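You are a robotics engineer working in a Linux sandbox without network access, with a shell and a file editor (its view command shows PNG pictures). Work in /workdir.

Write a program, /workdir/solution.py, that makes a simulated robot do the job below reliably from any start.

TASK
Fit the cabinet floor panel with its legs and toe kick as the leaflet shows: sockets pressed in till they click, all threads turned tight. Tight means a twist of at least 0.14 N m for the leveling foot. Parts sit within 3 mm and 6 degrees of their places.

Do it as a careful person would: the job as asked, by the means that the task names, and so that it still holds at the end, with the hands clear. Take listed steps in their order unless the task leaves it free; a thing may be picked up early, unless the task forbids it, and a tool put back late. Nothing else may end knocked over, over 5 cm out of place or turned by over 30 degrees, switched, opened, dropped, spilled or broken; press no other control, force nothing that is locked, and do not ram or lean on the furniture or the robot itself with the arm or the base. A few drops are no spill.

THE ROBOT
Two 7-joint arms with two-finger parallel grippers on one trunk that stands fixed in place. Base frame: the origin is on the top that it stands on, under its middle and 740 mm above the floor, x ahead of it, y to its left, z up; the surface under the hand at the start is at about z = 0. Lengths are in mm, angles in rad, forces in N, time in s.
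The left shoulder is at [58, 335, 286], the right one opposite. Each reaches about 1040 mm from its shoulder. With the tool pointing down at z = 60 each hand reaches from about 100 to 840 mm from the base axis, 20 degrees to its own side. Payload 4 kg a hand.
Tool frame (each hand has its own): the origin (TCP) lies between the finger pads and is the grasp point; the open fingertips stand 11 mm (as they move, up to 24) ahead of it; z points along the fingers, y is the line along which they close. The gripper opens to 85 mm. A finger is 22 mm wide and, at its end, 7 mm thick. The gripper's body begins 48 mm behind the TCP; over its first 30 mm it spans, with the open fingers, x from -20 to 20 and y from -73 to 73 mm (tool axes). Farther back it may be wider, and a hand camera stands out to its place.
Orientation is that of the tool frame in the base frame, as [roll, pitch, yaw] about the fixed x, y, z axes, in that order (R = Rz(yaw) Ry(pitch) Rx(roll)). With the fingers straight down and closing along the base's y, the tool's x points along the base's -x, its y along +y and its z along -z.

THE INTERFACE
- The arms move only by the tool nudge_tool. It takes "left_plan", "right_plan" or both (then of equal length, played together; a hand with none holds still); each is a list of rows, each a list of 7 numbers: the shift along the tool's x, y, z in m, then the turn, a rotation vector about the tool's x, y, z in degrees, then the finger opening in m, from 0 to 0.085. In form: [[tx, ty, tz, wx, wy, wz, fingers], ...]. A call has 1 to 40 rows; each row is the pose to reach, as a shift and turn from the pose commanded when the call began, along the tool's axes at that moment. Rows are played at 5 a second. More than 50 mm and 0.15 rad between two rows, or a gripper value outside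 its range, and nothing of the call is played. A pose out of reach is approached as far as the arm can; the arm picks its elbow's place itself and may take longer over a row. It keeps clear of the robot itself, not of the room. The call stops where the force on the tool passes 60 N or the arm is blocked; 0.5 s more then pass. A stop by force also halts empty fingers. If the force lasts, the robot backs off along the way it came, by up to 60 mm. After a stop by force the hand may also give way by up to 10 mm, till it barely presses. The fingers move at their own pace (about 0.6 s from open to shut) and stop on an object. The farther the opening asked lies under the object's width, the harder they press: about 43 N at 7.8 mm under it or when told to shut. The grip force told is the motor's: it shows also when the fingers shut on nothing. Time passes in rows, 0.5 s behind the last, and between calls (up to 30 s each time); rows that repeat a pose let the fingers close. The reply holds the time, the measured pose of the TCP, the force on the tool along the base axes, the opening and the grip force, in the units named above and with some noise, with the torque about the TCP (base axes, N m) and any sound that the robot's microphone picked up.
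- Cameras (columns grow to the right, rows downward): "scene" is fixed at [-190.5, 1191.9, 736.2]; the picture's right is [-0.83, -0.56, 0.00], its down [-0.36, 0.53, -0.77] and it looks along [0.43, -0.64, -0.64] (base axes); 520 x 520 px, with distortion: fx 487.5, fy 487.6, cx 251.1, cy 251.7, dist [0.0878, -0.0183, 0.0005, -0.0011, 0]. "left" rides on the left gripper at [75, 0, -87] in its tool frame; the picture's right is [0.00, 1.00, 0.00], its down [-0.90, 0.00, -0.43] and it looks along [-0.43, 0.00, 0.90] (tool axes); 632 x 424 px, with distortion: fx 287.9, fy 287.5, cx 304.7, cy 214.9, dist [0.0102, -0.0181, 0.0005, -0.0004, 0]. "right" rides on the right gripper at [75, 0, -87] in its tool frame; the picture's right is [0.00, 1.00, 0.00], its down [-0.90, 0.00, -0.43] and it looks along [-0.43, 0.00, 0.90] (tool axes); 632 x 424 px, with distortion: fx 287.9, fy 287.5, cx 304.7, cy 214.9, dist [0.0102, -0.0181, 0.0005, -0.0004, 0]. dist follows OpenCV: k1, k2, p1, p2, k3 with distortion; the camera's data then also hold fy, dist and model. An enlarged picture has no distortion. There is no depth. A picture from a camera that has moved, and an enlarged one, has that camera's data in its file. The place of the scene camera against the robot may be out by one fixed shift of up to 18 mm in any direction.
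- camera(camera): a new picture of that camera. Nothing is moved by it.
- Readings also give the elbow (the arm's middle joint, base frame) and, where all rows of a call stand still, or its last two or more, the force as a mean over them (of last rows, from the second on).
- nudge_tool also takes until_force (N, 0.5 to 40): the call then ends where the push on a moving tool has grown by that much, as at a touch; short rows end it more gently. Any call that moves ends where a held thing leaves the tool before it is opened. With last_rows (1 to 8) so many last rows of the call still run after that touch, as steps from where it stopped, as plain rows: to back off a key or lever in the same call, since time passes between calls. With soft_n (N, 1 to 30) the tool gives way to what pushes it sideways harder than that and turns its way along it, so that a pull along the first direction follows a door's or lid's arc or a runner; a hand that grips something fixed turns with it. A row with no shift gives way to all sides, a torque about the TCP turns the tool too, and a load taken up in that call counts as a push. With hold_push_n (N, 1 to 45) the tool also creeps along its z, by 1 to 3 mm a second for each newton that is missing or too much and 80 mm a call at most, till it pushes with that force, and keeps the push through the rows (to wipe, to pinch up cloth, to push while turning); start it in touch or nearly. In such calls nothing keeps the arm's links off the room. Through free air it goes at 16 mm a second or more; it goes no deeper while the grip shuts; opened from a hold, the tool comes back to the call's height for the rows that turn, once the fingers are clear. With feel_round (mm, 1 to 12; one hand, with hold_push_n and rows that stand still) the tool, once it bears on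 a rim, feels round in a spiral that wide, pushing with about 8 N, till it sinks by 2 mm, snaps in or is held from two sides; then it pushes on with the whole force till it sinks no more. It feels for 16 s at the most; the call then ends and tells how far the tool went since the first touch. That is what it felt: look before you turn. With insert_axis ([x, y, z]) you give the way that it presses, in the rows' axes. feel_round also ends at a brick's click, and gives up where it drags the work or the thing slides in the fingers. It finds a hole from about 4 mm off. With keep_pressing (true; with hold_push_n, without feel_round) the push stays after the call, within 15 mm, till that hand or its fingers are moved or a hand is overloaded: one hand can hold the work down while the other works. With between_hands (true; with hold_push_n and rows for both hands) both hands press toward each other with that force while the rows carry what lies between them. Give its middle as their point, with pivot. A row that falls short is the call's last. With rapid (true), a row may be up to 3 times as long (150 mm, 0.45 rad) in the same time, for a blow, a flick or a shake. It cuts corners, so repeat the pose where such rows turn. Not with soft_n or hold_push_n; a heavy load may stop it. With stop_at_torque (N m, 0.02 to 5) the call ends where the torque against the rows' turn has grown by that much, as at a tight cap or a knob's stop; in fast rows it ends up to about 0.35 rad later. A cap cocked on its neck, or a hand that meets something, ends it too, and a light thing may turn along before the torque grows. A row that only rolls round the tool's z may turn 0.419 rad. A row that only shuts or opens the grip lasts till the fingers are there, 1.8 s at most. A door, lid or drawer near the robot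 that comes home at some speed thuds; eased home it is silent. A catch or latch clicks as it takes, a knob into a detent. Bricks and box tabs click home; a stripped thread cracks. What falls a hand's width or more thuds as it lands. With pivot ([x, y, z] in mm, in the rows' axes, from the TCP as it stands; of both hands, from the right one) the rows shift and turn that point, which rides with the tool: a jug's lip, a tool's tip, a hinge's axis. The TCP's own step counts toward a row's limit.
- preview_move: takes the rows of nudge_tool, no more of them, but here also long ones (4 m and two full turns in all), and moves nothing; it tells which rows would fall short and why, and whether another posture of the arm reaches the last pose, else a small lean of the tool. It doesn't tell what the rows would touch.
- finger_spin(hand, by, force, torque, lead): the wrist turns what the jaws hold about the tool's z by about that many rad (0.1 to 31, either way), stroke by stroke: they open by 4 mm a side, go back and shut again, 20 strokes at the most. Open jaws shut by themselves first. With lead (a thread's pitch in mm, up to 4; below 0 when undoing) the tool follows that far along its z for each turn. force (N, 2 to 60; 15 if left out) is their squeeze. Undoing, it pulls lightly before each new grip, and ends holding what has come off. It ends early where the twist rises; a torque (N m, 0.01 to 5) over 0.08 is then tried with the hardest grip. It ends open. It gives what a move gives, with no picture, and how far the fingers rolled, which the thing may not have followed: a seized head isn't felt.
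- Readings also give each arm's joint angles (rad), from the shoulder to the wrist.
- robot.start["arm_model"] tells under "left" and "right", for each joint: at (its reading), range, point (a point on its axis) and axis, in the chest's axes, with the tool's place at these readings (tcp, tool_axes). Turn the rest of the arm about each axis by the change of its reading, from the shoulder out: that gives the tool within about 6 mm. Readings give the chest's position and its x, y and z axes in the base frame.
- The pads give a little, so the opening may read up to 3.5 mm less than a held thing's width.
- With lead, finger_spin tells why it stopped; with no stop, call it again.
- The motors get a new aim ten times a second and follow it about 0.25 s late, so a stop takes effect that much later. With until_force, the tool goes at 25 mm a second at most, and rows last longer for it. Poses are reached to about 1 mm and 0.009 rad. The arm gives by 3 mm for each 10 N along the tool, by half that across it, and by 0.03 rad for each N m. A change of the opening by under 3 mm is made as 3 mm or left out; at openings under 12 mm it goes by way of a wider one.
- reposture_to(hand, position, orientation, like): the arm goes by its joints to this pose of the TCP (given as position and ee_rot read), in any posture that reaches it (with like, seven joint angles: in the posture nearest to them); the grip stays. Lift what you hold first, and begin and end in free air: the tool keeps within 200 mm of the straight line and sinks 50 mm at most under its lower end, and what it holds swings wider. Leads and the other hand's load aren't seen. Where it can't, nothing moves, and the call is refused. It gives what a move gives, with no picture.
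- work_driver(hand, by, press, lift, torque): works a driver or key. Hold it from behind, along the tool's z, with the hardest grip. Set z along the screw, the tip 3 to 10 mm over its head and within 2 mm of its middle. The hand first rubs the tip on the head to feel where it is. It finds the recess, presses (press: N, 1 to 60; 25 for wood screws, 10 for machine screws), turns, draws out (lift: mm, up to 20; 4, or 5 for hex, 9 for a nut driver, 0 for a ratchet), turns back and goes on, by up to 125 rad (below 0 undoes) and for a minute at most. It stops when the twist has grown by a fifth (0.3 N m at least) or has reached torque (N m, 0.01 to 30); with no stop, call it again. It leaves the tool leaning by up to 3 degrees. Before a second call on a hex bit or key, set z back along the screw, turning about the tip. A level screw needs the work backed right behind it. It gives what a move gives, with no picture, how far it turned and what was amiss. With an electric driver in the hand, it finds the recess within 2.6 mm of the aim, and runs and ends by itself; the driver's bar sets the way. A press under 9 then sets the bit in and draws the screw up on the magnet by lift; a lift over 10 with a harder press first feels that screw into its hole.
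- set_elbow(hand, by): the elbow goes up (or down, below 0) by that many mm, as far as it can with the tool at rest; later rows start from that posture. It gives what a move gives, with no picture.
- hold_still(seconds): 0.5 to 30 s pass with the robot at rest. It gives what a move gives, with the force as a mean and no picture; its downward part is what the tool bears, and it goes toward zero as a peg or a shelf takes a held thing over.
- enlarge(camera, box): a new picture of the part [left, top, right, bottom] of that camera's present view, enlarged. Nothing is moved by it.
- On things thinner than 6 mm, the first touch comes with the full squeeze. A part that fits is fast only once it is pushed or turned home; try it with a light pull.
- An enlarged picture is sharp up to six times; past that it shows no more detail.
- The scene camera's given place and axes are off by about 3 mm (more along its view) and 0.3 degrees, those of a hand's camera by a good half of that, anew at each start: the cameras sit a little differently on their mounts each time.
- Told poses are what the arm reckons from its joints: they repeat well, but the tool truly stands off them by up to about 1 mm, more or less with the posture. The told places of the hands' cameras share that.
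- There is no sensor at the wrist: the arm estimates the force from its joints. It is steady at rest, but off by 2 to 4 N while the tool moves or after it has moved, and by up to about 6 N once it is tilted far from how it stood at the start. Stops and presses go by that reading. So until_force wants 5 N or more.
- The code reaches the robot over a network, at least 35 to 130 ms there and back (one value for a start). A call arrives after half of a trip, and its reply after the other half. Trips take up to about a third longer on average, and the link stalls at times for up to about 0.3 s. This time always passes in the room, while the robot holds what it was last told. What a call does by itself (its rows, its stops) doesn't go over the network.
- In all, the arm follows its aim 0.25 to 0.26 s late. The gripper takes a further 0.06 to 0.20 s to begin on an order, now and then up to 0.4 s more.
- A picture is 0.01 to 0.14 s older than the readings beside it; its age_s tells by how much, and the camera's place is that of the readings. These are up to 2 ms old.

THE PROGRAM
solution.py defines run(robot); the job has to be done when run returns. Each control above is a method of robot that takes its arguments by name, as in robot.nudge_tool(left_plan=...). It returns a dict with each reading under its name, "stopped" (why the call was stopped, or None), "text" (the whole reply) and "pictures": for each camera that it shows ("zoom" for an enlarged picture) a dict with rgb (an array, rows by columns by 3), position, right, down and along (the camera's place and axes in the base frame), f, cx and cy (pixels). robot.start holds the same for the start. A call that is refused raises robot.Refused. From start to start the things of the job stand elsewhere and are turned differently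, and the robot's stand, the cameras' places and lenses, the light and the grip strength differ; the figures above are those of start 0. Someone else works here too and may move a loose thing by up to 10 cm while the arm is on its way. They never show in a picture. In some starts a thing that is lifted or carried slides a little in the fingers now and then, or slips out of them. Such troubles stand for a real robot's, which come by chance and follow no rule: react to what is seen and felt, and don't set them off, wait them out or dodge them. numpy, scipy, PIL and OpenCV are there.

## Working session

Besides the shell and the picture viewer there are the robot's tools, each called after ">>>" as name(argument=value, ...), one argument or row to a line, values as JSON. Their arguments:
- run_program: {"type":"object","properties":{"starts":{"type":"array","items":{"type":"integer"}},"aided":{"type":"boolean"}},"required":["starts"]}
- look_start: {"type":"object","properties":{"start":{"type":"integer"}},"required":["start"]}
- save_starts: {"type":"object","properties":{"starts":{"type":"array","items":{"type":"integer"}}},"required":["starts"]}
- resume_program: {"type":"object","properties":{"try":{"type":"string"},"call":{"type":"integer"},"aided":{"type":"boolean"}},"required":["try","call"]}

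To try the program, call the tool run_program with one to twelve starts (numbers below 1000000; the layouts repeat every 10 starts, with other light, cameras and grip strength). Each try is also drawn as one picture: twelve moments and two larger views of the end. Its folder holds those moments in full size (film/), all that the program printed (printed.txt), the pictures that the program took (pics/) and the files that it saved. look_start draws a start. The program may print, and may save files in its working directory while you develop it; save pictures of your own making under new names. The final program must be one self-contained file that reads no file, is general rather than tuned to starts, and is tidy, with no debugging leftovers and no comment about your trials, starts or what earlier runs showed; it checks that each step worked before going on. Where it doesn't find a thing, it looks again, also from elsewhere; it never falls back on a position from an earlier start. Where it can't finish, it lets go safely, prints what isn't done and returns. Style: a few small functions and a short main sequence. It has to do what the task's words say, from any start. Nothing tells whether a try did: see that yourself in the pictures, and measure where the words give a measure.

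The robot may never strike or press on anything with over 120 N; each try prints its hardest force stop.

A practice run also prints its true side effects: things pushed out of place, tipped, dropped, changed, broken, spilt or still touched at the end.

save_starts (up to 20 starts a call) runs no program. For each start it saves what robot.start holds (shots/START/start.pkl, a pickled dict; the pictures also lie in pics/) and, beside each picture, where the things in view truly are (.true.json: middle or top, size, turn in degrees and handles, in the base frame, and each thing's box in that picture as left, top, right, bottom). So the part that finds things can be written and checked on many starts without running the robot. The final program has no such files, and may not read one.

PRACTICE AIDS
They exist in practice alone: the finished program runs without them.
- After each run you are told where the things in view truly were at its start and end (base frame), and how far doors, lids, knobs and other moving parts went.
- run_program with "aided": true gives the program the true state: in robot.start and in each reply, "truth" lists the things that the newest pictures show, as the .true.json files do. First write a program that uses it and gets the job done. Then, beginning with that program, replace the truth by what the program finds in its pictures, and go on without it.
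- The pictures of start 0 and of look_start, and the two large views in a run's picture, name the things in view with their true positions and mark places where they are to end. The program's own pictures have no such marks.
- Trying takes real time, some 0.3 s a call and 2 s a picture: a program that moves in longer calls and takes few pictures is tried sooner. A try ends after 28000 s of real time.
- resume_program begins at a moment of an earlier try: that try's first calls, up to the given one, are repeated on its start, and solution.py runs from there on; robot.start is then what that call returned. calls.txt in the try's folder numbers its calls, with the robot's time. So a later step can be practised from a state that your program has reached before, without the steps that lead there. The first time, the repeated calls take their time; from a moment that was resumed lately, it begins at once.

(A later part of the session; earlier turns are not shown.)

```bash
cd /workdir; tail -22 runs/021_start28/moves.txt | cut -c1-230; echo; head -14 runs/021_start20/printed.txt | cut -c1-250; grep -n "snap\|feel_round\|press<" runs/021_start2[03]/moves.txt | cut -c1-220
```

```text
  151.4 l move<go_round<travel                     p[366.5 272.3 170.6] F[-0.4 -0.5  2.2] gap 37.6 47.2 q[ 0.2  0.2 -0.   2.1  0.   0.8  0.1] ez 698 []
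  152.8 l move<insert<next_step                    p[378.  266.9 106.7] F[-0.5  2.5  1.7] gap 37.6 46.6 q[ 0.2  0.4 -0.   2.2  0.   0.6  0.1] ez 678 []
  153.8 l move<insert<next_step                    p[379.  268.6  73.8] F[-1.9  1.1  1.4] gap 37.6 46.6 q[ 0.2  0.5 -0.   2.2  0.   0.5  0.1] ez 664 []
  155.6 l move<feel_down<insert                    p[378.6 267.8  52.1] F[-0.8  0.3  2.8] gap 37.6 47.0 q[ 0.2  0.5 -0.   2.2  0.   0.4  0.1] ez 653 ['stopped in row 6 (left hand): the force on the tool changed by as much as was a
  158.2 l press<click_home<insert                  p[378.9 267.7  50.7] F[-8.3  0.1 44.5] gap 37.6 47.0 q[ 0.2  0.5 -0.   2.2  0.   0.4  0.1] ez 652 ['heard: snap']
  159.0 l move<let_go<insert                       p[378.9 267.7  50.7] F[-1.4 -1.5  6.9] gap 37.6 46.6 q[ 0.2  0.5 -0.   2.2  0.   0.4  0.1] ez 652 []
  160.4 l move<let_go<insert                       p[378.8 267.7  50.7] F[-0.6  0.1  1.3] gap 52.8 0.0 q[ 0.2  0.5 -0.   2.2  0.   0.4  0.1] ez 652 []
  161.5 l move<let_go<insert                       p[379.  268.2 108.9] F[0.2 0.6 0.1] gap 52.8 0.1 q[ 0.2  0.4 -0.   2.2  0.   0.6  0.1] ez 679 []
  166.3 l jump<go_round<travel<grip                p[151.  728.4 197.9] F[0.9 0.9 1. ] gap 52.8 0.2 q[-1.3  0.5  0.   1.5 -0.   1.4  0. ] ez 646 []
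  167.3 l move<grip<pick                           p[151.2 727.1 197.9] F[1.  1.8 0.7] gap 64.8 0.1 q[-1.3  0.5  0.   1.5 -0.   1.3  0. ] ez 646 []
  168.9 l move<grip<pick                           p[143.1 698.8  92.5] F[-0.9  1.9  2. ] gap 64.8 0.0 q[-1.3  0.6  0.   1.8 -0.   1.   0.1] ez 623 []
  171.8 l move<feel_down<grip                      p[139.7 685.1  43.6] F[1.1 2.3 2.9] gap 64.8 0.1 q[-1.3  0.7  0.   1.8 -0.   0.9  0.1] ez 603 []
  173.0 l move<grip<pick                           p[139.4 685.8  44.6] F[0.4 1.  2.6] gap 38.4 46.9 q[-1.3  0.7  0.   1.8 -0.   0.9  0. ] ez 605 []
  174.2 l move<carry<pick                          p[140.  685.8 115.3] F[-0.2  1.8 -0.7] gap 38.4 47.0 q[-1.3  0.6  0.   1.8 -0.   1.   0. ] ez 639 []
  175.4 l move<go_round<travel                     p[140.  686.3 199. ] F[ 0.2  1.4 -0.8] gap 38.0 46.9 q[-1.3  0.4  0.1  1.7 -0.   1.3  0.1] ez 665 []
  180.4 l jump<go_round<travel<insert              p[256.9 263.9 200.1] F[0.1 1.6 0.7] gap 37.6 47.1 q[ 0.4  0.1 -0.   2.2  0.   1.1  0.1] ez 703 []
  181.2 l move<go_round<travel                     p[256.2 263.7 172.3] F[1.8 0.8 1.2] gap 37.6 46.6 q[ 0.4  0.2 -0.   2.2  0.1  1.   0.1] ez 699 []
  182.5 l move<insert<next_step                    p[239.6 274.1 108.2] F[0.3 0.6 2.6] gap 37.6 46.5 q[ 0.3  0.3 -0.   2.4  0.1  0.8  0.1] ez 686 []
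  183.4 l move<insert<next_step                    p[239.9 274.1  74.4] F[-0.7  0.5  1.5] gap 37.6 47.2 q[ 0.4  0.4 -0.   2.4  0.1  0.6  0.1] ez 670 []
  185.3 l move<feel_down<insert                    p[239.3 274.1  52.6] F[-0.5 -0.4 -1.6] gap 37.6 47.3 q[ 0.4  0.5 -0.   2.4  0.1  0.5  0.1] ez 657 ['heard: snap', 'stopped in row 6 (left hand): the force on the tool changed by a
  187.9 l press<click_home<insert                  p[239.3 274.   52.4] F[-1.4  1.1 46.2] gap 37.6 46.6 q[ 0.4  0.5 -0.   2.4  0.1  0.5  0.1] ez 656 []
  190.4 l jump<go_round<park<run                   p[333.4 300.3  85.9] F[ 0.  -2.6 -4.4] gap 37.6 45.9 q[-0.1  0.5 -0.1  2.2 -0.2  0.7  0.1] ez 660 ['stops so far: 1', 'stopped (left hand): the arm was blocked; the commanded pose

found [('leg', array([394., 165.])), ('leg', array([424., 575.])), ('leg', array([340., 286.])), ('leg', array([254., 306.])), ('socket', array([ 40., 790.])), ('foot', array([ 52., 605.])), ('socket', array([229., 904.])), ('foot', array([426., 247.
[74s 49r] plan_part socket [ 40. 790.   0.] left yaw -90 lean 0 cost 0.0 -> 3 left yaw -165 lean 0 cost 0.0
   held socket off [ 0.  -0.5 -0. ] tilt 0 gap 38.1
[104s 80r] plan_part socket [229. 904.   0.] left yaw -105 lean 8 cost 3.9 -> 2 left yaw -120 lean 8 cost 3.3
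   held socket off [ 0.3 -0.4  0.9] tilt 0 gap 38.1
[132s 107r] plan_part socket [328. 919.   0.] left yaw -120 lean 0 cost 5.0 -> 0 left yaw 120 lean 0 cost 5.4
   !! part moved leg socket [328. 919.   0.] [380. 898.   0.] 0
RETRY a part has been moved
   at [328.  918.4  93.2] gap 64.8 [('cabinet leg', [394.0, 165.0, 47.0], 0), ('cabinet leg', [424.0, 575.0, 47.0], 0), ('cabinet leg', [340.0, 286.0, 47.0], 0), ('cabinet leg', [254.0, 306.0, 47.0], 0), ('toe kick', [300.0, 749.0, 52.0], 0), ('leg s
[142s 115r] plan_part socket [380. 898.   0.] left yaw -120 lean 0 cost 5.2 -> 0 left yaw 120 lean 0 cost 5.4
   !! part moved leg socket [380. 898.   0.] [383. 897.   0.] 0
   held socket off [-0.1 -0.1 -0.1] tilt 1 gap 38.7
[169s 141r] plan_part socket [543. 790.   0.] left yaw -45 lean -24 cost 23.9 -> 1 left yaw -150 lean -24 cost 9.6
   held socket off [-0.1 -0.8 -0.7] tilt 0 gap 38.7
runs/021_start20/moves.txt:29:  101.6 l press<click_home<insert                  p[336.  433.8  47.8] F[-7.2 -1.1 45.8] gap 38.1 40.0 q[-0.4  0.5  0.   2.3 -0.   0.3  0.1] ez 656 ['heard: snap']
runs/021_start20/moves.txt:45:  128.2 l press<click_home<insert                  p[328.2 642.9  49.2] F[-6.8 -7.9 45.8] gap 38.1 40.1 q[-0.8  0.6  0.   2.1  0.1  0.3 -0.3] ez 637 ['heard: snap']
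runs/021_start20/moves.txt:65:  166.1 l press<click_home<insert                  p[186.5 639.4  47.6] F[-2.3 -4.1 46.3] gap 38.7 39.6 q[-1.2  0.5 -0.   2.2  0.   0.4  2.2] ez 647 ['heard: snap']
runs/021_start20/moves.txt:83:  206.2 l press<click_home<insert                  p[197.6 431.4  50.1] F[-0.3  0.4 45.8] gap 38.7 40.1 q[-0.6  0.6  0.   2.3  0.   0.6  0.1] ez 639 ['heard: snap']
runs/021_start23/moves.txt:33:  129.5 l press<insert<next_step                   p[295.   80.6  52.4] F[ 0.  -0.8  1.5] gap 38.7 48.1 q[ 0.8  0.5 -0.   2.2  0.   0.4  0.2] ez 648 ['the left tool went since the first touc
runs/021_start23/moves.txt:34:  132.1 l press<click_home<insert                  p[295.3  80.5  47.7] F[-7.2  6.5 45.6] gap 38.7 48.9 q[ 0.8  0.5 -0.   2.2  0.   0.4  0.2] ez 645 ['heard: snap']
runs/021_start23/moves.txt:51:  160.8 l press<click_home<insert                  p[ 301.5 -130.6   47.5] F[-9.7 12.5 44.5] gap 38.7 48.4 q[ 1.1  0.8 -0.   1.6  0.   0.8 -0.1] ez 581 ['heard: snap']
runs/021_start23/moves.txt:67:  189.1 l press<insert<next_step                   p[439.   82.5  53.4] F[-0.5 -0.9  1.3] gap 38.0 48.7 q[ 0.6  0.7 -0.   1.7  0.1  0.8  0.4] ez 597 ['the left tool went since the first touc
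runs/021_start23/moves.txt:68:  191.7 l press<click_home<insert                  p[439.1  81.4  48.6] F[-13.8   4.7  45.5] gap 38.0 48.4 q[ 0.6  0.7 -0.   1.7  0.1  0.8  0.4] ez 595 ['heard: snap']
runs/021_start23/moves.txt:87:  237.5 r press<click_home<insert                  p[ 444.3 -123.    49.2] F[-10.8  -7.   46. ] gap 38.7 48.7 q[ 0.5  0.7 -0.   1.8  0.1  0.8  0.4] ez 602 ['heard: snap']
```

View /workdir/runs/021_start20/film.png

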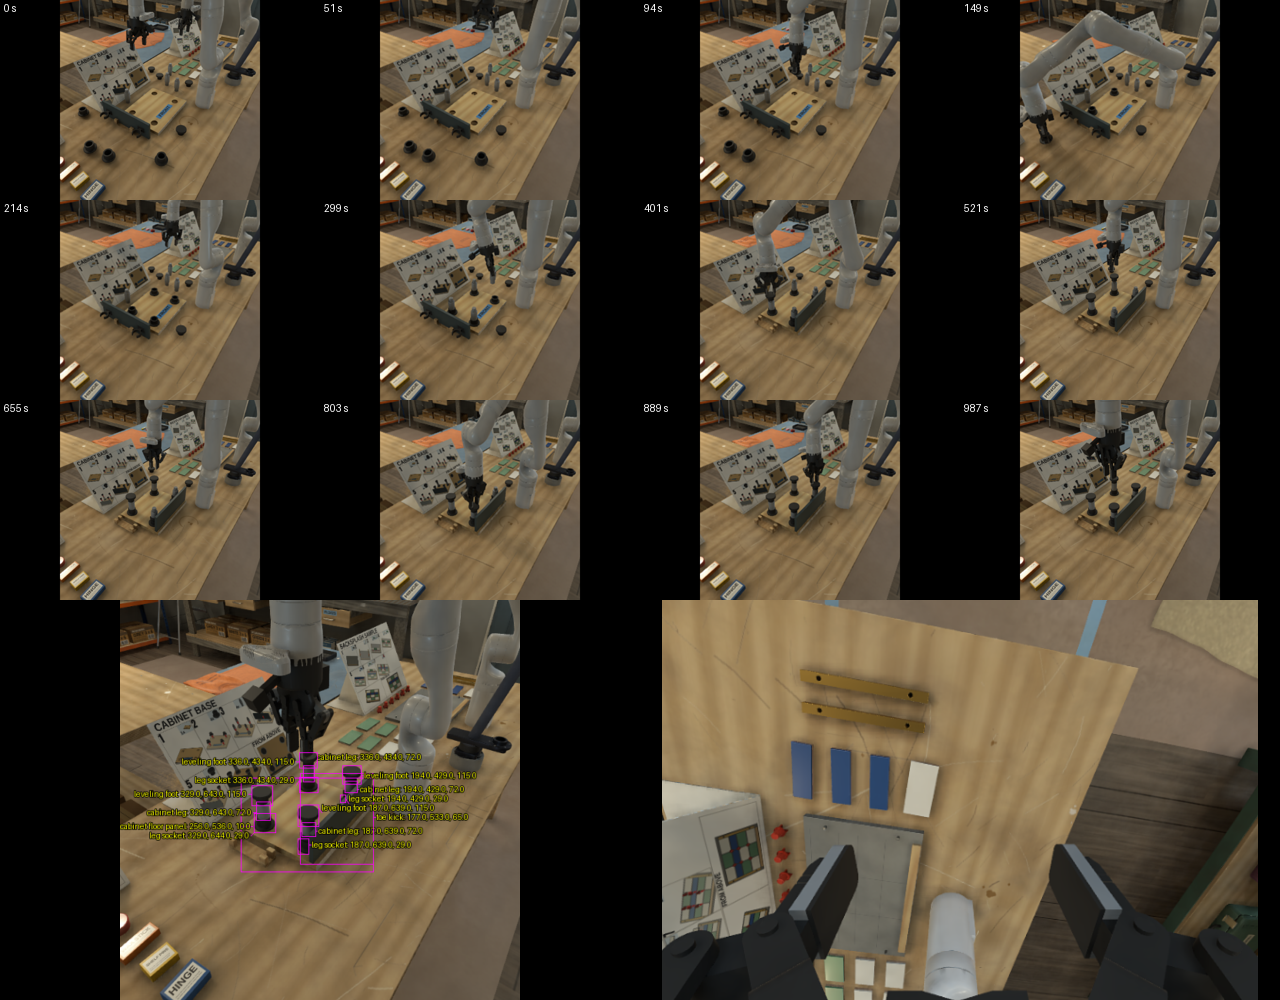

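```bash
cd /workdir && grep -n "tighten\|screw" runs/021_start23/moves.txt | sed -n 1,46p | cut -c1-200; grep "screw" runs/021_start2[03]/moves.txt | awk '{for(i=1;i<=NF;i++) if($i=="ez") print $(i+1)}' | sort -n | head -3; grep -n "insert<next_step" runs/021_start23/moves.txt | grep feel_round | head; grep "since the first" runs/021_start2[03]/moves.txt | cut -c1-300;  grep -h "stopped\|short" runs/021_start2[03]/moves.txt | grep -v "as much as" | cut -c1-250
```

```text
170:  388.8 l jump<go_round<travel<tighten             p[294.3  80.9 229.8] F[ 0.3 -2.1 -0.4] gap 64.7 0.1 q[ 0.8  0.2  0.   1.9 -0.   1.  -1.4] ez 700 []
171:  390.1 l move<tighten<tighten                     p[294.3  80.9 180.8] F[-0.8 -1.4  1.6] gap 25.6 0.0 q[ 0.8  0.2  0.   2.  -0.   0.9 -1.4] ez 694 []
172:  391.8 l move<feel_down<tighten                   p[295.   80.3 169.2] F[-0.2 -0.9 -0.1] gap 25.6 0.3 q[ 0.8  0.3  0.   2.  -0.   0.8 -1.4] ez 692 ['stopped in row 5 (left hand): the force on the
173:  396.8 l screw_stroke<tighten<tighten             p[295.2  80.1 167.5] F[-1.1  2.5 15.9] gap 26.4 2.4 q[ 0.3  0.3 -0.6  2.   0.3  0.9  1.1] ez 684 []
174:  397.6 l move<screw_stroke<tighten                p[293.9  80.3 171.9] F[-0.4 -1.2  1.3] gap 25.6 0.0 q[ 0.3  0.3 -0.6  2.   0.3  0.9  1.1] ez 685 []
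175:  402.2 l screw_stroke<tighten<tighten             p[294.6  80.3 171.3] F[ 0.7 -1.2 -0.1] gap 25.6 0.1 q[ 0.8  0.3 -0.   2.   0.   0.8 -1.4] ez 692 []
176:  403.0 l move<screw_stroke<tighten                p[294.6  81.3 167.9] F[-0.4 -1.3  0. ] gap 25.6 0.1 q[ 0.8  0.3 -0.   2.1  0.   0.8 -1.4] ez 692 []
177:  408.0 l screw_stroke<tighten<tighten             p[295.7  79.8 166. ] F[ 0.6 -1.2 14.1] gap 26.4 2.8 q[ 0.3  0.4 -0.7  2.   0.3  0.8  1.1] ez 682 []
178:  408.8 l move<screw_stroke<tighten                p[294.   81.1 168.9] F[-1.6 -1.4 -1.2] gap 25.6 0.1 q[ 0.3  0.3 -0.7  2.   0.3  0.9  1.1] ez 683 []
179:  413.4 l screw_stroke<tighten<tighten             p[294.5  81.4 169.2] F[ 0.5 -1.7  0.4] gap 25.6 0.0 q[ 0.8  0.3 -0.1  2.1  0.   0.8 -1.4] ez 692 []
180:  414.2 l move<screw_stroke<tighten                p[294.   80.3 166.1] F[ 0.  -1.9  0.4] gap 25.6 0.2 q[ 0.8  0.3 -0.1  2.1  0.   0.8 -1.4] ez 691 []
181:  419.3 l screw_stroke<tighten<tighten             p[296.3  80.  164.6] F[ 0.9  1.4 13. ] gap 26.0 1.0 q[ 0.3  0.4 -0.7  2.   0.3  0.8  1.1] ez 680 []
182:  420.1 l move<screw_stroke<tighten                p[293.9  80.4 167. ] F[-0.4 -0.3  0.2] gap 25.6 0.0 q[ 0.3  0.4 -0.7  2.   0.3  0.9  1.1] ez 681 []
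183:  424.7 l screw_stroke<tighten<tighten             p[294.8  80.5 167.6] F[ 0.9 -1.3  0.2] gap 25.6 0.1 q[ 0.7  0.3 -0.1  2.   0.   0.8 -1.4] ez 691 []
184:  425.5 l move<screw_stroke<tighten                p[293.4  79.9 164.6] F[ 1.1 -1.   0.9] gap 25.6 0.2 q[ 0.8  0.3 -0.1  2.1  0.   0.8 -1.4] ez 690 []
185:  430.5 l screw_stroke<tighten<tighten             p[295.8  80.  163.1] F[ 3.   2.  14.8] gap 26.0 0.6 q[ 0.3  0.4 -0.7  2.   0.3  0.8  1. ] ez 679 []
186:  431.3 l move<screw_stroke<tighten                p[293.3  80.6 166.5] F[ 0.6 -0.7  0.1] gap 25.6 0.1 q[ 0.2  0.4 -0.7  2.   0.3  0.9  1. ] ez 680 []
187:  435.9 l screw_stroke<tighten<tighten             p[293.4  80.5 166.5] F[ 0.  -0.4  0.1] gap 25.6 0.0 q[ 0.7  0.3 -0.1  2.1  0.   0.8 -1.4] ez 691 []
188:  436.7 l move<screw_stroke<tighten                p[295.   80.6 163.3] F[ 1.  -0.9  1.3] gap 25.6 0.3 q[ 0.7  0.3 -0.1  2.1  0.   0.8 -1.4] ez 690 []
189:  441.7 l screw_stroke<tighten<tighten             p[295.8  79.3 161.6] F[-1.5 -1.1 15.5] gap 26.0 1.4 q[ 0.2  0.4 -0.8  2.   0.4  0.8  1. ] ez 677 []
190:  442.5 l move<screw_stroke<tighten                p[294.3  80.  165.2] F[ 0.1 -1.7  0.9] gap 25.6 0.1 q[ 0.2  0.4 -0.8  2.   0.4  0.9  1. ] ez 679 []
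191:  447.1 l screw_stroke<tighten<tighten             p[294.7  80.2 165.6] F[ 0.2 -1.4 -1. ] gap 25.6 0.0 q[ 0.7  0.3 -0.1  2.   0.   0.8 -1.4] ez 690 []
192:  448.0 l move<screw_stroke<tighten                p[294.6  81.7 161.3] F[ 0.3 -0.9 -0.1] gap 25.6 0.0 q[ 0.7  0.3 -0.1  2.1  0.   0.8 -1.4] ez 690 []
193:  453.0 l screw_stroke<tighten<tighten             p[295.4  79.6 160.1] F[-0.1  1.6 15.1] gap 26.0 1.4 q[ 0.2  0.4 -0.8  2.   0.4  0.8  1. ] ez 676 []
194:  453.8 l move<screw_stroke<tighten                p[294.6  80.4 163.9] F[-1.1 -1.7  0. ] gap 25.6 0.1 q[ 0.2  0.4 -0.8  2.   0.4  0.9  1. ] ez 677 []
195:  458.4 l screw_stroke<tighten<tighten             p[294.7  80.1 163.8] F[ 0.9 -1.4  2. ] gap 25.6 0.0 q[ 0.7  0.3 -0.1  2.1  0.1  0.8 -1.5] ez 690 []
196:  459.2 l move<screw_stroke<tighten                p[294.3  81.3 160. ] F[-0.3 -0.2  0. ] gap 25.6 0.0 q[ 0.7  0.3 -0.1  2.1  0.   0.8 -1.4] ez 690 []
197:  464.2 l screw_stroke<tighten<tighten             p[295.5  80.2 158.6] F[ 0.2  0.1 14.3] gap 26.0 0.5 q[ 0.2  0.4 -0.8  2.   0.4  0.8  1. ] ez 675 []
198:  465.0 l move<screw_stroke<tighten                p[294.4  80.8 161.9] F[ 0.9 -0.9  0.1] gap 25.6 0.0 q[ 0.2  0.4 -0.8  2.   0.4  0.8  1. ] ez 676 []
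199:  469.6 l screw_stroke<tighten<tighten             p[294.4  80.8 161.2] F[-0.9 -1.6 -1. ] gap 25.6 0.1 q[ 0.7  0.3 -0.1  2.1  0.   0.8 -1.4] ez 690 []
200:  470.4 l move<screw_stroke<tighten                p[294.4  80.9 159. ] F[ 0.4 -0.7 -0.9] gap 25.6 0.0 q[ 0.7  0.3 -0.1  2.1  0.   0.8 -1.4] ez 689 []
201:  475.5 l screw_stroke<tighten<tighten             p[295.6  80.  156.9] F[ 1.1  1.6 13.7] gap 26.0 1.9 q[ 0.2  0.4 -0.8  2.   0.4  0.8  1. ] ez 674 []
202:  476.3 l move<screw_stroke<tighten                p[293.8  81.  160.2] F[ 0.9  0.  -0.2] gap 25.6 0.1 q[ 0.2  0.4 -0.8  2.   0.4  0.8  1. ] ez 675 []
203:  480.9 l screw_stroke<tighten<tighten             p[294.6  81.4 160.1] F[-0.2 -0.2 -0.9] gap 25.6 0.1 q[ 0.7  0.3 -0.1  2.1  0.   0.8 -1.4] ez 690 []
204:  481.7 l move<screw_stroke<tighten                p[294.2  79.9 157.1] F[-0.4 -0.8 -0.2] gap 25.6 0.1 q[ 0.7  0.3 -0.1  2.1  0.   0.8 -1.4] ez 688 []
205:  486.7 l screw_stroke<tighten<tighten             p[295.6  80.  155.6] F[ 1.2  2.3 15.7] gap 26.0 1.1 q[ 0.2  0.4 -0.8  2.   0.4  0.8  1. ] ez 673 []
206:  487.5 l move<screw_stroke<tighten                p[293.8  80.3 158.7] F[-0.4 -0.9 -1.6] gap 25.6 0.0 q[ 0.2  0.4 -0.8  2.   0.4  0.9  1. ] ez 673 []
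207:  492.1 l screw_stroke<tighten<tighten             p[294.6  80.7 158.6] F[ 0.1 -0.5  0.2] gap 25.6 0.1 q[ 0.7  0.3 -0.1  2.1  0.   0.8 -1.4] ez 689 []
208:  493.0 l move<screw_stroke<tighten                p[294.   80.9 156.2] F[-0.2 -0.7 -0.3] gap 25.6 0.1 q[ 0.7  0.3 -0.1  2.1  0.1  0.8 -1.5] ez 688 []
209:  498.0 l screw_stroke<tighten<tighten             p[295.6  79.9 155.4] F[ 1.9  1.  12.4] gap 26.0 0.4 q[ 0.2  0.4 -0.8  2.   0.4  0.8  1. ] ez 673 []
210:  498.8 l move<screw_stroke<tighten                p[293.7  80.6 157.7] F[-0.7 -0.9 -0.5] gap 25.6 0.0 q[ 0.2  0.4 -0.8  2.   0.4  0.9  1. ] ez 673 []
211:  503.5 l screw_stroke<tighten<tighten             p[293.5  80.4 157.6] F[ 0.3 -0.8  0. ] gap 25.6 0.0 q[ 0.7  0.3 -0.1  2.1  0.1  0.8 -1.5] ez 689 []
212:  504.4 l move<screw_stroke<tighten                p[295.4  80.5 155.6] F[ 0.2 -0.9  0.2] gap 25.6 0.1 q[ 0.7  0.3 -0.1  2.1  0.1  0.8 -1.4] ez 688 []
213:  509.4 l screw_stroke<tighten<tighten             p[295.6  79.3 155. ] F[-3.9  6.5 46.7] gap 25.2 9.2 q[ 0.2  0.4 -0.9  2.   0.4  0.9  0.9] ez 669 []
214:  510.4 l move<screw_stroke<tighten                p[295.   80.8 158.9] F[ 0.7 -0.1 -0.3] gap 26.4 0.0 q[ 0.2  0.4 -0.9  2.   0.4  0.9  0.9] ez 671 ['stopped in row 1 (left hand): the held thing l
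215:  515.0 l screw_stroke<tighten<tighten             p[295.5  81.1 158.7] F[ 1.  -0.8 -0.5] gap 26.4 0.2 q[ 0.7  0.3 -0.2  2.1  0.1  0.8 -1.5] ez 688 []
638
638
638
runs/021_start23/moves.txt:  129.5 l press<insert<next_step                   p[295.   80.6  52.4] F[ 0.  -0.8  1.5] gap 38.7 48.1 q[ 0.8  0.5 -0.   2.2  0.   0.4  0.2] ez 648 ['the left tool went since the first touch: [-1.8, -1.3, -9.7]', 'stopped in row 3 (left hand): it sank and bears again, or 
runs/021_start23/moves.txt:  189.1 l press<insert<next_step                   p[439.   82.5  53.4] F[-0.5 -0.9  1.3] gap 38.0 48.7 q[ 0.6  0.7 -0.   1.7  0.1  0.8  0.4] ez 597 ['the left tool went since the first touch: [1.3, -1.0, -9.6]', 'stopped in row 3 (left hand): it sank and bears again, or i
  648.5 l move<screw_stroke<tighten                p[335.2 433.6 158.4] F[-0.2  0.8 -0.6] gap 25.6 0.0 q[-0.7  0.2 -0.4  2.2  0.1  0.8  1.2] ez 697 ['stopped in row 1 (left hand): the held thing left the tool; the commanded pose is now the measured o
  814.4 l move<screw_stroke<tighten                p[186.2 638.9 156.7] F[1.8 0.2 0.6] gap 25.9 0.0 q[-1.4  0.3 -0.3  2.1  0.1  0.8  1.3] ez 689 ['stopped in row 1 (left hand): the held thing left the tool; the commanded pose is now the measured one'
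  129.5 l press<insert<next_step                   p[295.   80.6  52.4] F[ 0.  -0.8  1.5] gap 38.7 48.1 q[ 0.8  0.5 -0.   2.2  0.   0.4  0.2] ez 648 ['the left tool went since the first touch: [-1.8, -1.3, -9.7]', 'stopped in row 3 (left hand): it sa
  189.1 l press<insert<next_step                   p[439.   82.5  53.4] F[-0.5 -0.9  1.3] gap 38.0 48.7 q[ 0.6  0.7 -0.   1.7  0.1  0.8  0.4] ez 597 ['the left tool went since the first touch: [1.3, -1.0, -9.6]', 'stopped in row 3 (left hand): it san
  510.4 l move<screw_stroke<tighten                p[295.   80.8 158.9] F[ 0.7 -0.1 -0.3] gap 26.4 0.0 q[ 0.2  0.4 -0.9  2.   0.4  0.9  0.9] ez 671 ['stopped in row 1 (left hand): the held thing left the tool; the commanded pose is now the measured o
  831.9 r move<screw_stroke<tighten                p[ 301.4 -129.3  157.8] F[-0.2 -0.5 -0.2] gap 26.4 0.0 q[ 1.1  0.2  0.4  2.2 -0.1  0.8 -1.2] ez 694 ['stopped in row 1 (right hand): the held thing left the tool; the commanded pose is now the measur
  998.8 l move<screw_stroke<tighten                p[438.2  85.2 155.5] F[1.6 0.6 1.2] gap 24.1 0.2 q[ 0.1  0.6 -0.6  1.7  0.4  1.   1. ] ez 638 ['stopped in row 1 (left hand): the held thing left the tool; the commanded pose is now the measured one'
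```

```bash
cd /workdir; ls; ls dev; cat dev/build.sh; cat dev/p1_arm.py
```

```text
dev
m.png
m2.png
pics
runs
shots
solution.py
start0
base.py
build.sh
mont.py
offplan.py
p1_arm.py
p2_parts.py
p3_stub.py
p4_plan.py
p5_job.py
p9_log.py
rect.py
t1.py
#!/bin/bash
cd /workdir
case $1 in
 stub) cat dev/p1_arm.py dev/p2_parts.py dev/p3_stub.py dev/p4_plan.py dev/p5_job.py dev/p9_log.py > solution.py;;
 dev) cat dev/p1_arm.py dev/p2_parts.py dev/p3_see.py dev/p4_plan.py dev/p5_job.py dev/p9_log.py > solution.py;;
 final) cat dev/p1_arm.py dev/p2_parts.py dev/p3_see.py dev/p4_plan.py dev/p5_job.py > solution.py;;
esac
python -c "import ast;ast.parse(open('solution.py').read())" && wc -l solution.py
"""Fits a cabinet floor panel with its sockets, legs, toe kick and leveling feet.

Lengths are in mm and angles in degrees, in the robot's base frame, unless a name says otherwise.
"""
from dataclasses import dataclass, field

import cv2
import numpy as np
from numpy.linalg import norm
from scipy import ndimage
from scipy.optimize import least_squares, linear_sum_assignment
from scipy.spatial.transform import Rotation

UP = np.array([0.0, 0.0, 1.0])


class Retry(Exception):
    """A step did not work out; the job goes on from a fresh look."""


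class GiveUp(Exception):
    """The job cannot be finished."""


def turn(yaw):
    return Rotation.from_euler("z", yaw, degrees=True)


def down(yaw, lean=0.0):
    """Fingers down, closing level; a positive lean tips the wrist away from the camera."""
    return Rotation.from_euler("ZY", np.stack(np.broadcast_arrays(yaw, 180.0 + lean), -1), degrees=True)


def bearing(vector):
    return np.degrees(np.arctan2(vector[1], vector[0]))


def at_height(point, z):
    return np.array([point[0], point[1], z], float)


# ---------------------------------------------------------------- the arms

SHOULDER = np.array([60.0, 330.0, 286.0])
UPPER_ARM, FOREARM, WRIST = 421.0, 314.5, 309.5
SPAN = (256.0, 724.0)  # usable distance from shoulder to wrist
PINCH = 12.0  # parts are held this far ahead of the TCP
FLIP = Rotation.from_euler("z", np.pi)


class Hand:
    """One arm with its gripper and camera."""

    def __init__(self, robot, name):
        self.robot, self.name = robot, name
        self.side = 1 if name == "left" else -1
        self.shoulder = SHOULDER * [1, self.side, 1]
        self.signs = np.array([-self.side, 1, self.side, 1, self.side, 1, self.side])
        self.opening = 85.0
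        self.load = None  # what is held, as balls (x, y, z, radius) in the tool frame
        self.camera_shift = None  # the camera's mounting error in the tool frame, once measured
        self.parked = False
        self.read(robot.start)

    def read(self, reply):
        self.p = np.array(reply[f"{self.name}_position"], float)
        self.R = Rotation.from_euler("xyz", reply[f"{self.name}_ee_rot"])
        self.q = np.array(reply[f"{self.name}_joint angles"], float)
        self.gap = reply[f"{self.name}_finger_gap"]
        self.push = reply[f"{self.name}_wrist_force"][2]
        self.text = reply.get("text", "")
        self.stopped = reply.get("stopped")
        if self.load is not None and "left the tool" in self.text:
            self.load = None
            raise Retry("the part slipped out of the fingers")

    def play(self, shifts, turns, **options):
        rows = [[*map(float, s / 1000), *map(float, t), self.opening / 1000] for s, t in zip(shifts, turns)]
        self.parked = False
        self.read(self.robot.nudge_tool(**{f"{self.name}_plan": rows}, **options))

    def move(self, p=None, R=None, opening=None, step=40.0, **options):
        """Goes in a straight line, by `step` a row."""
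        shift = np.zeros(3) if p is None else self.R.inv().apply(p - self.p)
        spin = np.zeros(3) if R is None else (self.R.inv() * R).as_rotvec(degrees=True)
        self.opening = self.opening if opening is None else float(opening)
        rows = int(np.clip(np.ceil(max(norm(shift) / step, norm(spin) / 8)), 1, 40))
        share = np.arange(1, rows + 1)[:, None] / rows
        self.play(share * shift, share * spin, **options)

    def press(self, force, rows, **options):
        """Pushes straight down on the spot."""
        still = np.zeros((rows, 3))
        self.play(still, still, hold_push_n=force, insert_axis=self.R.inv().apply(-UP).tolist(), **options)

    def jump(self, p, R):
        """Goes by the joints, into the elbow-up posture."""
        self.parked = False
        try:
            self.read(self.robot.reposture_to(hand=self.name, position=p.tolist(), like=self.joints(p, R).tolist(),
                                              orientation=R.as_euler("xyz").tolist()))
        except self.robot.Refused as refusal:
            raise Retry(f"the {self.name} arm found no way: {refusal}") from None

    def wrist(self, p, R):
        return p - WRIST * R.apply(UP) - self.shoulder

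    def joints(self, p, R):
        """Elbow-up joint angles (rad) for one pose or many."""
        w = self.wrist(p, R)
        span = norm(w, axis=-1)
        swing = np.arctan2(w[..., 1], w[..., 0])
        bend = np.arccos(np.clip((span ** 2 - UPPER_ARM ** 2 - FOREARM ** 2) / (2 * UPPER_ARM * FOREARM), -1, 1))
        lift = np.arccos(w[..., 2] / span) - np.arctan2(FOREARM * np.sin(bend), UPPER_ARM + FOREARM * np.cos(bend))
        m = (Rotation.from_euler("ZY", np.stack([swing, lift + bend], -1)).inv() * R * FLIP).as_matrix()
        wrist = (np.arctan2(m[..., 1, 2], m[..., 0, 2]), np.arccos(np.clip(m[..., 2, 2], -1, 1)),
                 np.arctan2(m[..., 2, 1], -m[..., 2, 0]))
        return np.stack([swing, lift, 0 * lift, bend, *wrist], -1) * self.signs

    def poses(self, q):
        """Tool poses for rows of joint angles."""
        q = q * self.signs
        upper = Rotation.from_euler("ZY", q[:, 0:2])
        fore = upper * Rotation.from_euler("ZY", q[:, 2:4])
        tool = fore * Rotation.from_euler("ZYZ", q[:, 4:7]) * FLIP
        return self.shoulder + UPPER_ARM * upper.apply(UP) + FOREARM * fore.apply(UP) + WRIST * tool.apply(UP), tool

    def strain(self, p, R):
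        """How awkward poses are for this arm; infinite out of reach."""
        w, q = self.wrist(p, R), np.abs(self.joints(p, R))
        span = norm(w, axis=-1)
        fine = ((SPAN[0] < span) & (span < SPAN[1]) & (norm(w[..., :2], axis=-1) > 160) & (q[..., 0] < 2.4)
                & (q[..., 4] < 1.6) & (0.2 < q[..., 5]) & (q[..., 5] < 1.95) & (q[..., 6] < 2.7))
        return np.where(fine, q[..., 6] ** 2 + 3 * q[..., 4] ** 2 + np.maximum(0, span - 560) / 25, np.inf)

    def raised(self, p, R, level):
        """The point over p at that level or more, drawn toward the shoulder where it is too far."""
        p = at_height(p, max(p[2], level))
        w = self.wrist(p, R)
        reach = np.sqrt(SPAN[1] ** 2 - w[2] ** 2)
        return p - at_height(w, 0) * max(0, 1 - reach / norm(w[:2]))

    def hull(self, opening):
        """The hand as balls (x, y, z, radius) in the tool frame."""
        fingers = [(0, s * y, z, r) for s in (-1, 1)
                   for y, z, r in ((opening / 2 + 2, 9, 11), (opening / 2 + 7, -16, 14), (50, -56, 22))]
        body = [(0, 0, -75, 36), (0, 0, -125, 45), (0, 0, -185, 50), (0, 0, -250, 50), (0, 0, -310, 50)]
        return np.array(fingers + body + [(80, 0, -98, 28), (55, 0, -170, 35)], float)


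def clearance(balls, p, R, columns):
    """For each pose, the least distance from the tool's balls to upright columns (x, y, radius, top)."""
    centres = np.reshape(p, (-1, 1, 3)) + balls[:, :3] @ R.as_matrix().reshape(-1, 3, 3).transpose(0, 2, 1)
    columns = columns[norm(columns[:, None, :2] - np.reshape(p, (-1, 3))[:, :2], axis=-1).min(1) < 400]
    beside = norm(centres[:, :, None, :2] - columns[:, :2], axis=-1) - columns[:, 2]
    above = centres[:, :, None, 2] - columns[:, 3]
    distance = np.hypot(np.maximum(beside, 0), np.maximum(above, 0)).min(2, initial=400)
    return (np.minimum(distance, centres[:, :, 2] + 20) - balls[:, 3]).min(1)
```

```bash
cd /workdir; cat dev/p2_parts.py; cat dev/p3_stub.py
```

```text
# ---------------------------------------------------------------- the parts

@dataclass(frozen=True)
class Kind:
    """A round part, standing upright."""
    name: str
    profile: tuple  # (height, radius) from the bottom up
    hold: float  # the height at which it is gripped
    width: float  # its width there
    rim: float  # the height of its bottom when it stands on the rim of its place
    seat: float  # and when it has dropped in
    order: int  # how many parts lie under it


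SOCKET = Kind("socket", ((0, 17.5), (12, 17.5), (12, 28), (18, 28), (18, 19.3), (41, 19.3)), 31, 38.5, 19, 8, 0)
LEG = Kind("leg", ((0, 12.7), (24, 12.7), (24, 16), (77, 16), (77, 10), (93, 10)), 63, 32, 49, 25, 1)
FOOT = Kind("foot", ((0, 16), (20, 16), (20, 25), (32, 25)), 25, 50, 118, 113, 2)
KINDS = (SOCKET, LEG, FOOT)

# The panel's y runs from its front to its back; the first two holes are the front ones.
PANEL_TOP = 19.0
HOLES = np.array([[-105.0, -66, 0], [105, -66, 0], [-105, 76, 0], [105, 76, 0]])
HOLE_RADIUS = 17.7
FOOT_TRAVEL, FOOT_TOP, PITCH = 14.0, 131.5, 3.5

# The toe kick's x runs along the board, its y toward the clips.
KICK_SIZE = np.array([300.0, 12, 92])
CLIPS = np.array([[-105.0, 38, 0], [105, 38, 0]])
KICK_IN_STAND, KICK_HOLD = 6.0, 72.0


@dataclass(eq=False)
class Placed:
    """Where a thing stands: the middle of its underside, and how it is turned."""
    p: np.ndarray
    yaw: float = 0.0
    kind: Kind = None

    def point(self, local):
        return self.p + turn(self.yaw).apply(local)


def columns(points, radius, top):
    points = np.reshape(points, (-1, 3))
    return np.column_stack([points[:, :2], np.broadcast_to(radius, len(points)), np.broadcast_to(top, len(points))])


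ROBOT_COLUMNS = np.array([[60.0, 330, 48, 700], [60, -330, 48, 700], [0, 0, 62, 700]])
KICK_EDGE = np.linspace([-145, 0, 0], [145, 0, 0], 15)


@dataclass
class Job:
    """What is known of the work top."""
    hands: list
    panel: Placed = None
    kick: Placed = None
    loose: list = field(default_factory=list)
    leaflets: np.ndarray = None  # as columns
    stacks: list = field(default_factory=lambda: [0] * 4)  # how many parts each hole has
    tight: set = field(default_factory=set)
    kick_fitted: bool = False

    def hole(self, index):
        return self.panel.point(HOLES[index])

    def kick_place(self):
        return Placed(self.panel.point([0, HOLES[0, 1] - CLIPS[0, 1], PANEL_TOP]), self.panel.yaw)

    def obstacles(self, *leave_out):
        """All that stands up, as columns; parts and hole numbers can be left out."""
        found = [ROBOT_COLUMNS]
        if self.panel is None:
            return ROBOT_COLUMNS
        found.append(self.leaflets)
        parts = [(part.kind, part.p) for part in self.loose if part not in leave_out]
        parts += [(kind, at_height(self.hole(i), kind.seat))
                  for i, n in enumerate(self.stacks) if i not in leave_out for kind in KINDS[:n]]
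        found += [columns(p, radius, p[2] + top) for kind, p in parts for top, radius in kind.profile[1::2]]
        if self.kick not in leave_out:
            kick = self.kick_place() if self.kick_fitted else self.kick
            top = kick.p[2] + KICK_SIZE[2]
            found += [columns(kick.point(KICK_EDGE), 8, top), columns(kick.point(CLIPS), 21, top - 40)]
        return np.vstack(found)


# ---- aided stand-in for the perception, which also collects pictures
import pickle, time
np.set_printoptions(precision=1, suppress=True, linewidth=200)
NAMES = {'leg socket': SOCKET, 'cabinet leg': LEG, 'leveling foot': FOOT}
COUNT = [0]
def look(hand, tag=''):
    import inspect
    r = hand.robot.camera(camera=hand.name)
    pic = r['pictures'][hand.name]; pic['truth'] = r['truth']
    pic.update(tcp=hand.p.copy(), R=hand.R.as_matrix(), gap=hand.gap, hand=hand.name, load=hand.load, tag=tag or inspect.stack()[1].function)
    COUNT[0] += 1
    pickle.dump(pic, open(f'd{COUNT[0]:03d}_{pic["tag"]}.pkl', 'wb'))
    return pic
def bottom(t): return np.array([*t['centre'][:2], t['foot_top_z'][0]], float)
def kick_of(t):
    return Placed(bottom(t) - turn(t['yaw']).apply([0, 24.3, 0]), t['yaw'])
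def survey(job):
    seen = {}; first = job.panel is None
    for hand in job.hands:
        hand.move(hand.raised(hand.p, hand.R, 380))
    for hand in job.hands:
        ys = (-105, -345, -585, -825) if hand.name == 'right' else (135, 375, 615, 855)
        for y in ys:
            yaw = 90
            if hand.name == 'left' and y > 300: yaw, y = -90, y - 30
            travel(job, hand, np.array([330., y, 400]), down(yaw))
            for t in look(hand, 'survey')['truth']: seen[t['name'], tuple(t['centre'])] = t
    job.leaflets = np.zeros((0, 4)); job.loose = []
    for (n, c), t in seen.items():
        if n in NAMES and t['tilt'] > 10: print('   LYING', t)
        elif n in NAMES and t['foot_top_z'][0] > 5 and min(norm(job.hole(i)[:2] - c[:2]) for i in range(4)) < 8: pass
        elif n in NAMES: job.loose.append(Placed(bottom(t), kind=NAMES[n]))
        elif n == 'cabinet floor panel': job.panel = Placed(bottom(t), t['yaw'])
        elif n == 'toe kick': job.kick = kick_of(t)
    py = job.panel.p[1]
    c0 = (554, 520) if py > 450 else (604, 370) if py > 300 else (604, 170) if py > 130 else (593, 60) if py > 50 else (604, -30)
    for c in (c0, (c0[0], c0[1] + 650), (c0[0], c0[1] - 860)):
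        g = np.array([[c[0] - 96 + x, c[1] + y, 10, min(265, 15 + 1.8 * x)] for x in range(5, 190, 20) for y in range(-200, 201, 20)])
        job.leaflets = np.vstack([job.leaflets, g])
    print('found', [(p.kind.name, p.p[:2]) for p in job.loose], job.panel, job.kick, [c for n, c in seen if n == 'leaflet'])
    for hand in job.hands[::-1] if first else []:
        az = bearing(job.panel.p - hand.shoulder)
        p = hand.raised(job.panel.p, down(0), 240)
        if norm((p - job.panel.p)[:2]) < 170:
            for yaw in (az + 90, az - 90):
                travel(job, hand, p, down(yaw)); look(hand, 'calib')
            hand.camera_shift = np.zeros(3)
def find_part(pic, part):
    c = [t for t in pic['truth'] if NAMES.get(t['name']) is part.kind and t['foot_top_z'][0] < 22]
    t = min(c, key=lambda t: norm(bottom(t) - part.p))
    if norm(bottom(t) - part.p) > 2 or t['tilt']: print('   !! part moved', t['name'], part.p, bottom(t), t['tilt'])
    part.p = bottom(t)
def find_kick(pic, kick):
    k = kick_of([t for t in pic['truth'] if t['name'] == 'toe kick'][0]); kick.p, kick.yaw = k.p, k.yaw
def find_place(pic, job, hole):
    t = [t for t in pic['truth'] if t['name'] == 'cabinet floor panel'][0]
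    if norm(bottom(t) - job.panel.p) > 2: print('   !! panel moved', job.panel.p, bottom(t))
    job.panel = Placed(bottom(t), t['yaw'])
    c = [t for t in pic['truth'] if t['name'] in NAMES and norm(bottom(t)[:2] - job.hole(hole)[:2]) < 6 and t['foot_top_z'][0] < 30]
    return bottom(c[0]) if c else job.hole(hole)
def check_held(pic, hand, kind, grasp):
    want = hand.p + PINCH * hand.R.apply(UP) - pinch_height(kind, grasp.lean) * UP
    c = [t for t in pic['truth'] if NAMES.get(t['name']) is kind]
    t = min(c, key=lambda t: norm(bottom(t) - want))
    print('   held', kind.name, 'off', turn(-grasp.yaw).apply(bottom(t) - want), 'tilt', t['tilt'], 'gap', hand.gap)

def stub_recover(job, why):
    hand = [h for h in job.hands if not h.parked][0]
    pic = look(hand, 'trouble')
    print('   at', hand.p, 'gap', hand.gap, [(t['name'], t['centre'], t['tilt']) for t in pic['truth'] if t['name'] in NAMES or t['name'] == 'toe kick'])
    if hand.load is not None:
        return False
    hand.move(opening=min(85, hand.opening + 20) if hand.opening < hand.gap - 3 else hand.opening)
    hand.move(hand.p + 50 * UP)
    if 'moved' not in why:
        survey(job)
    return True
```

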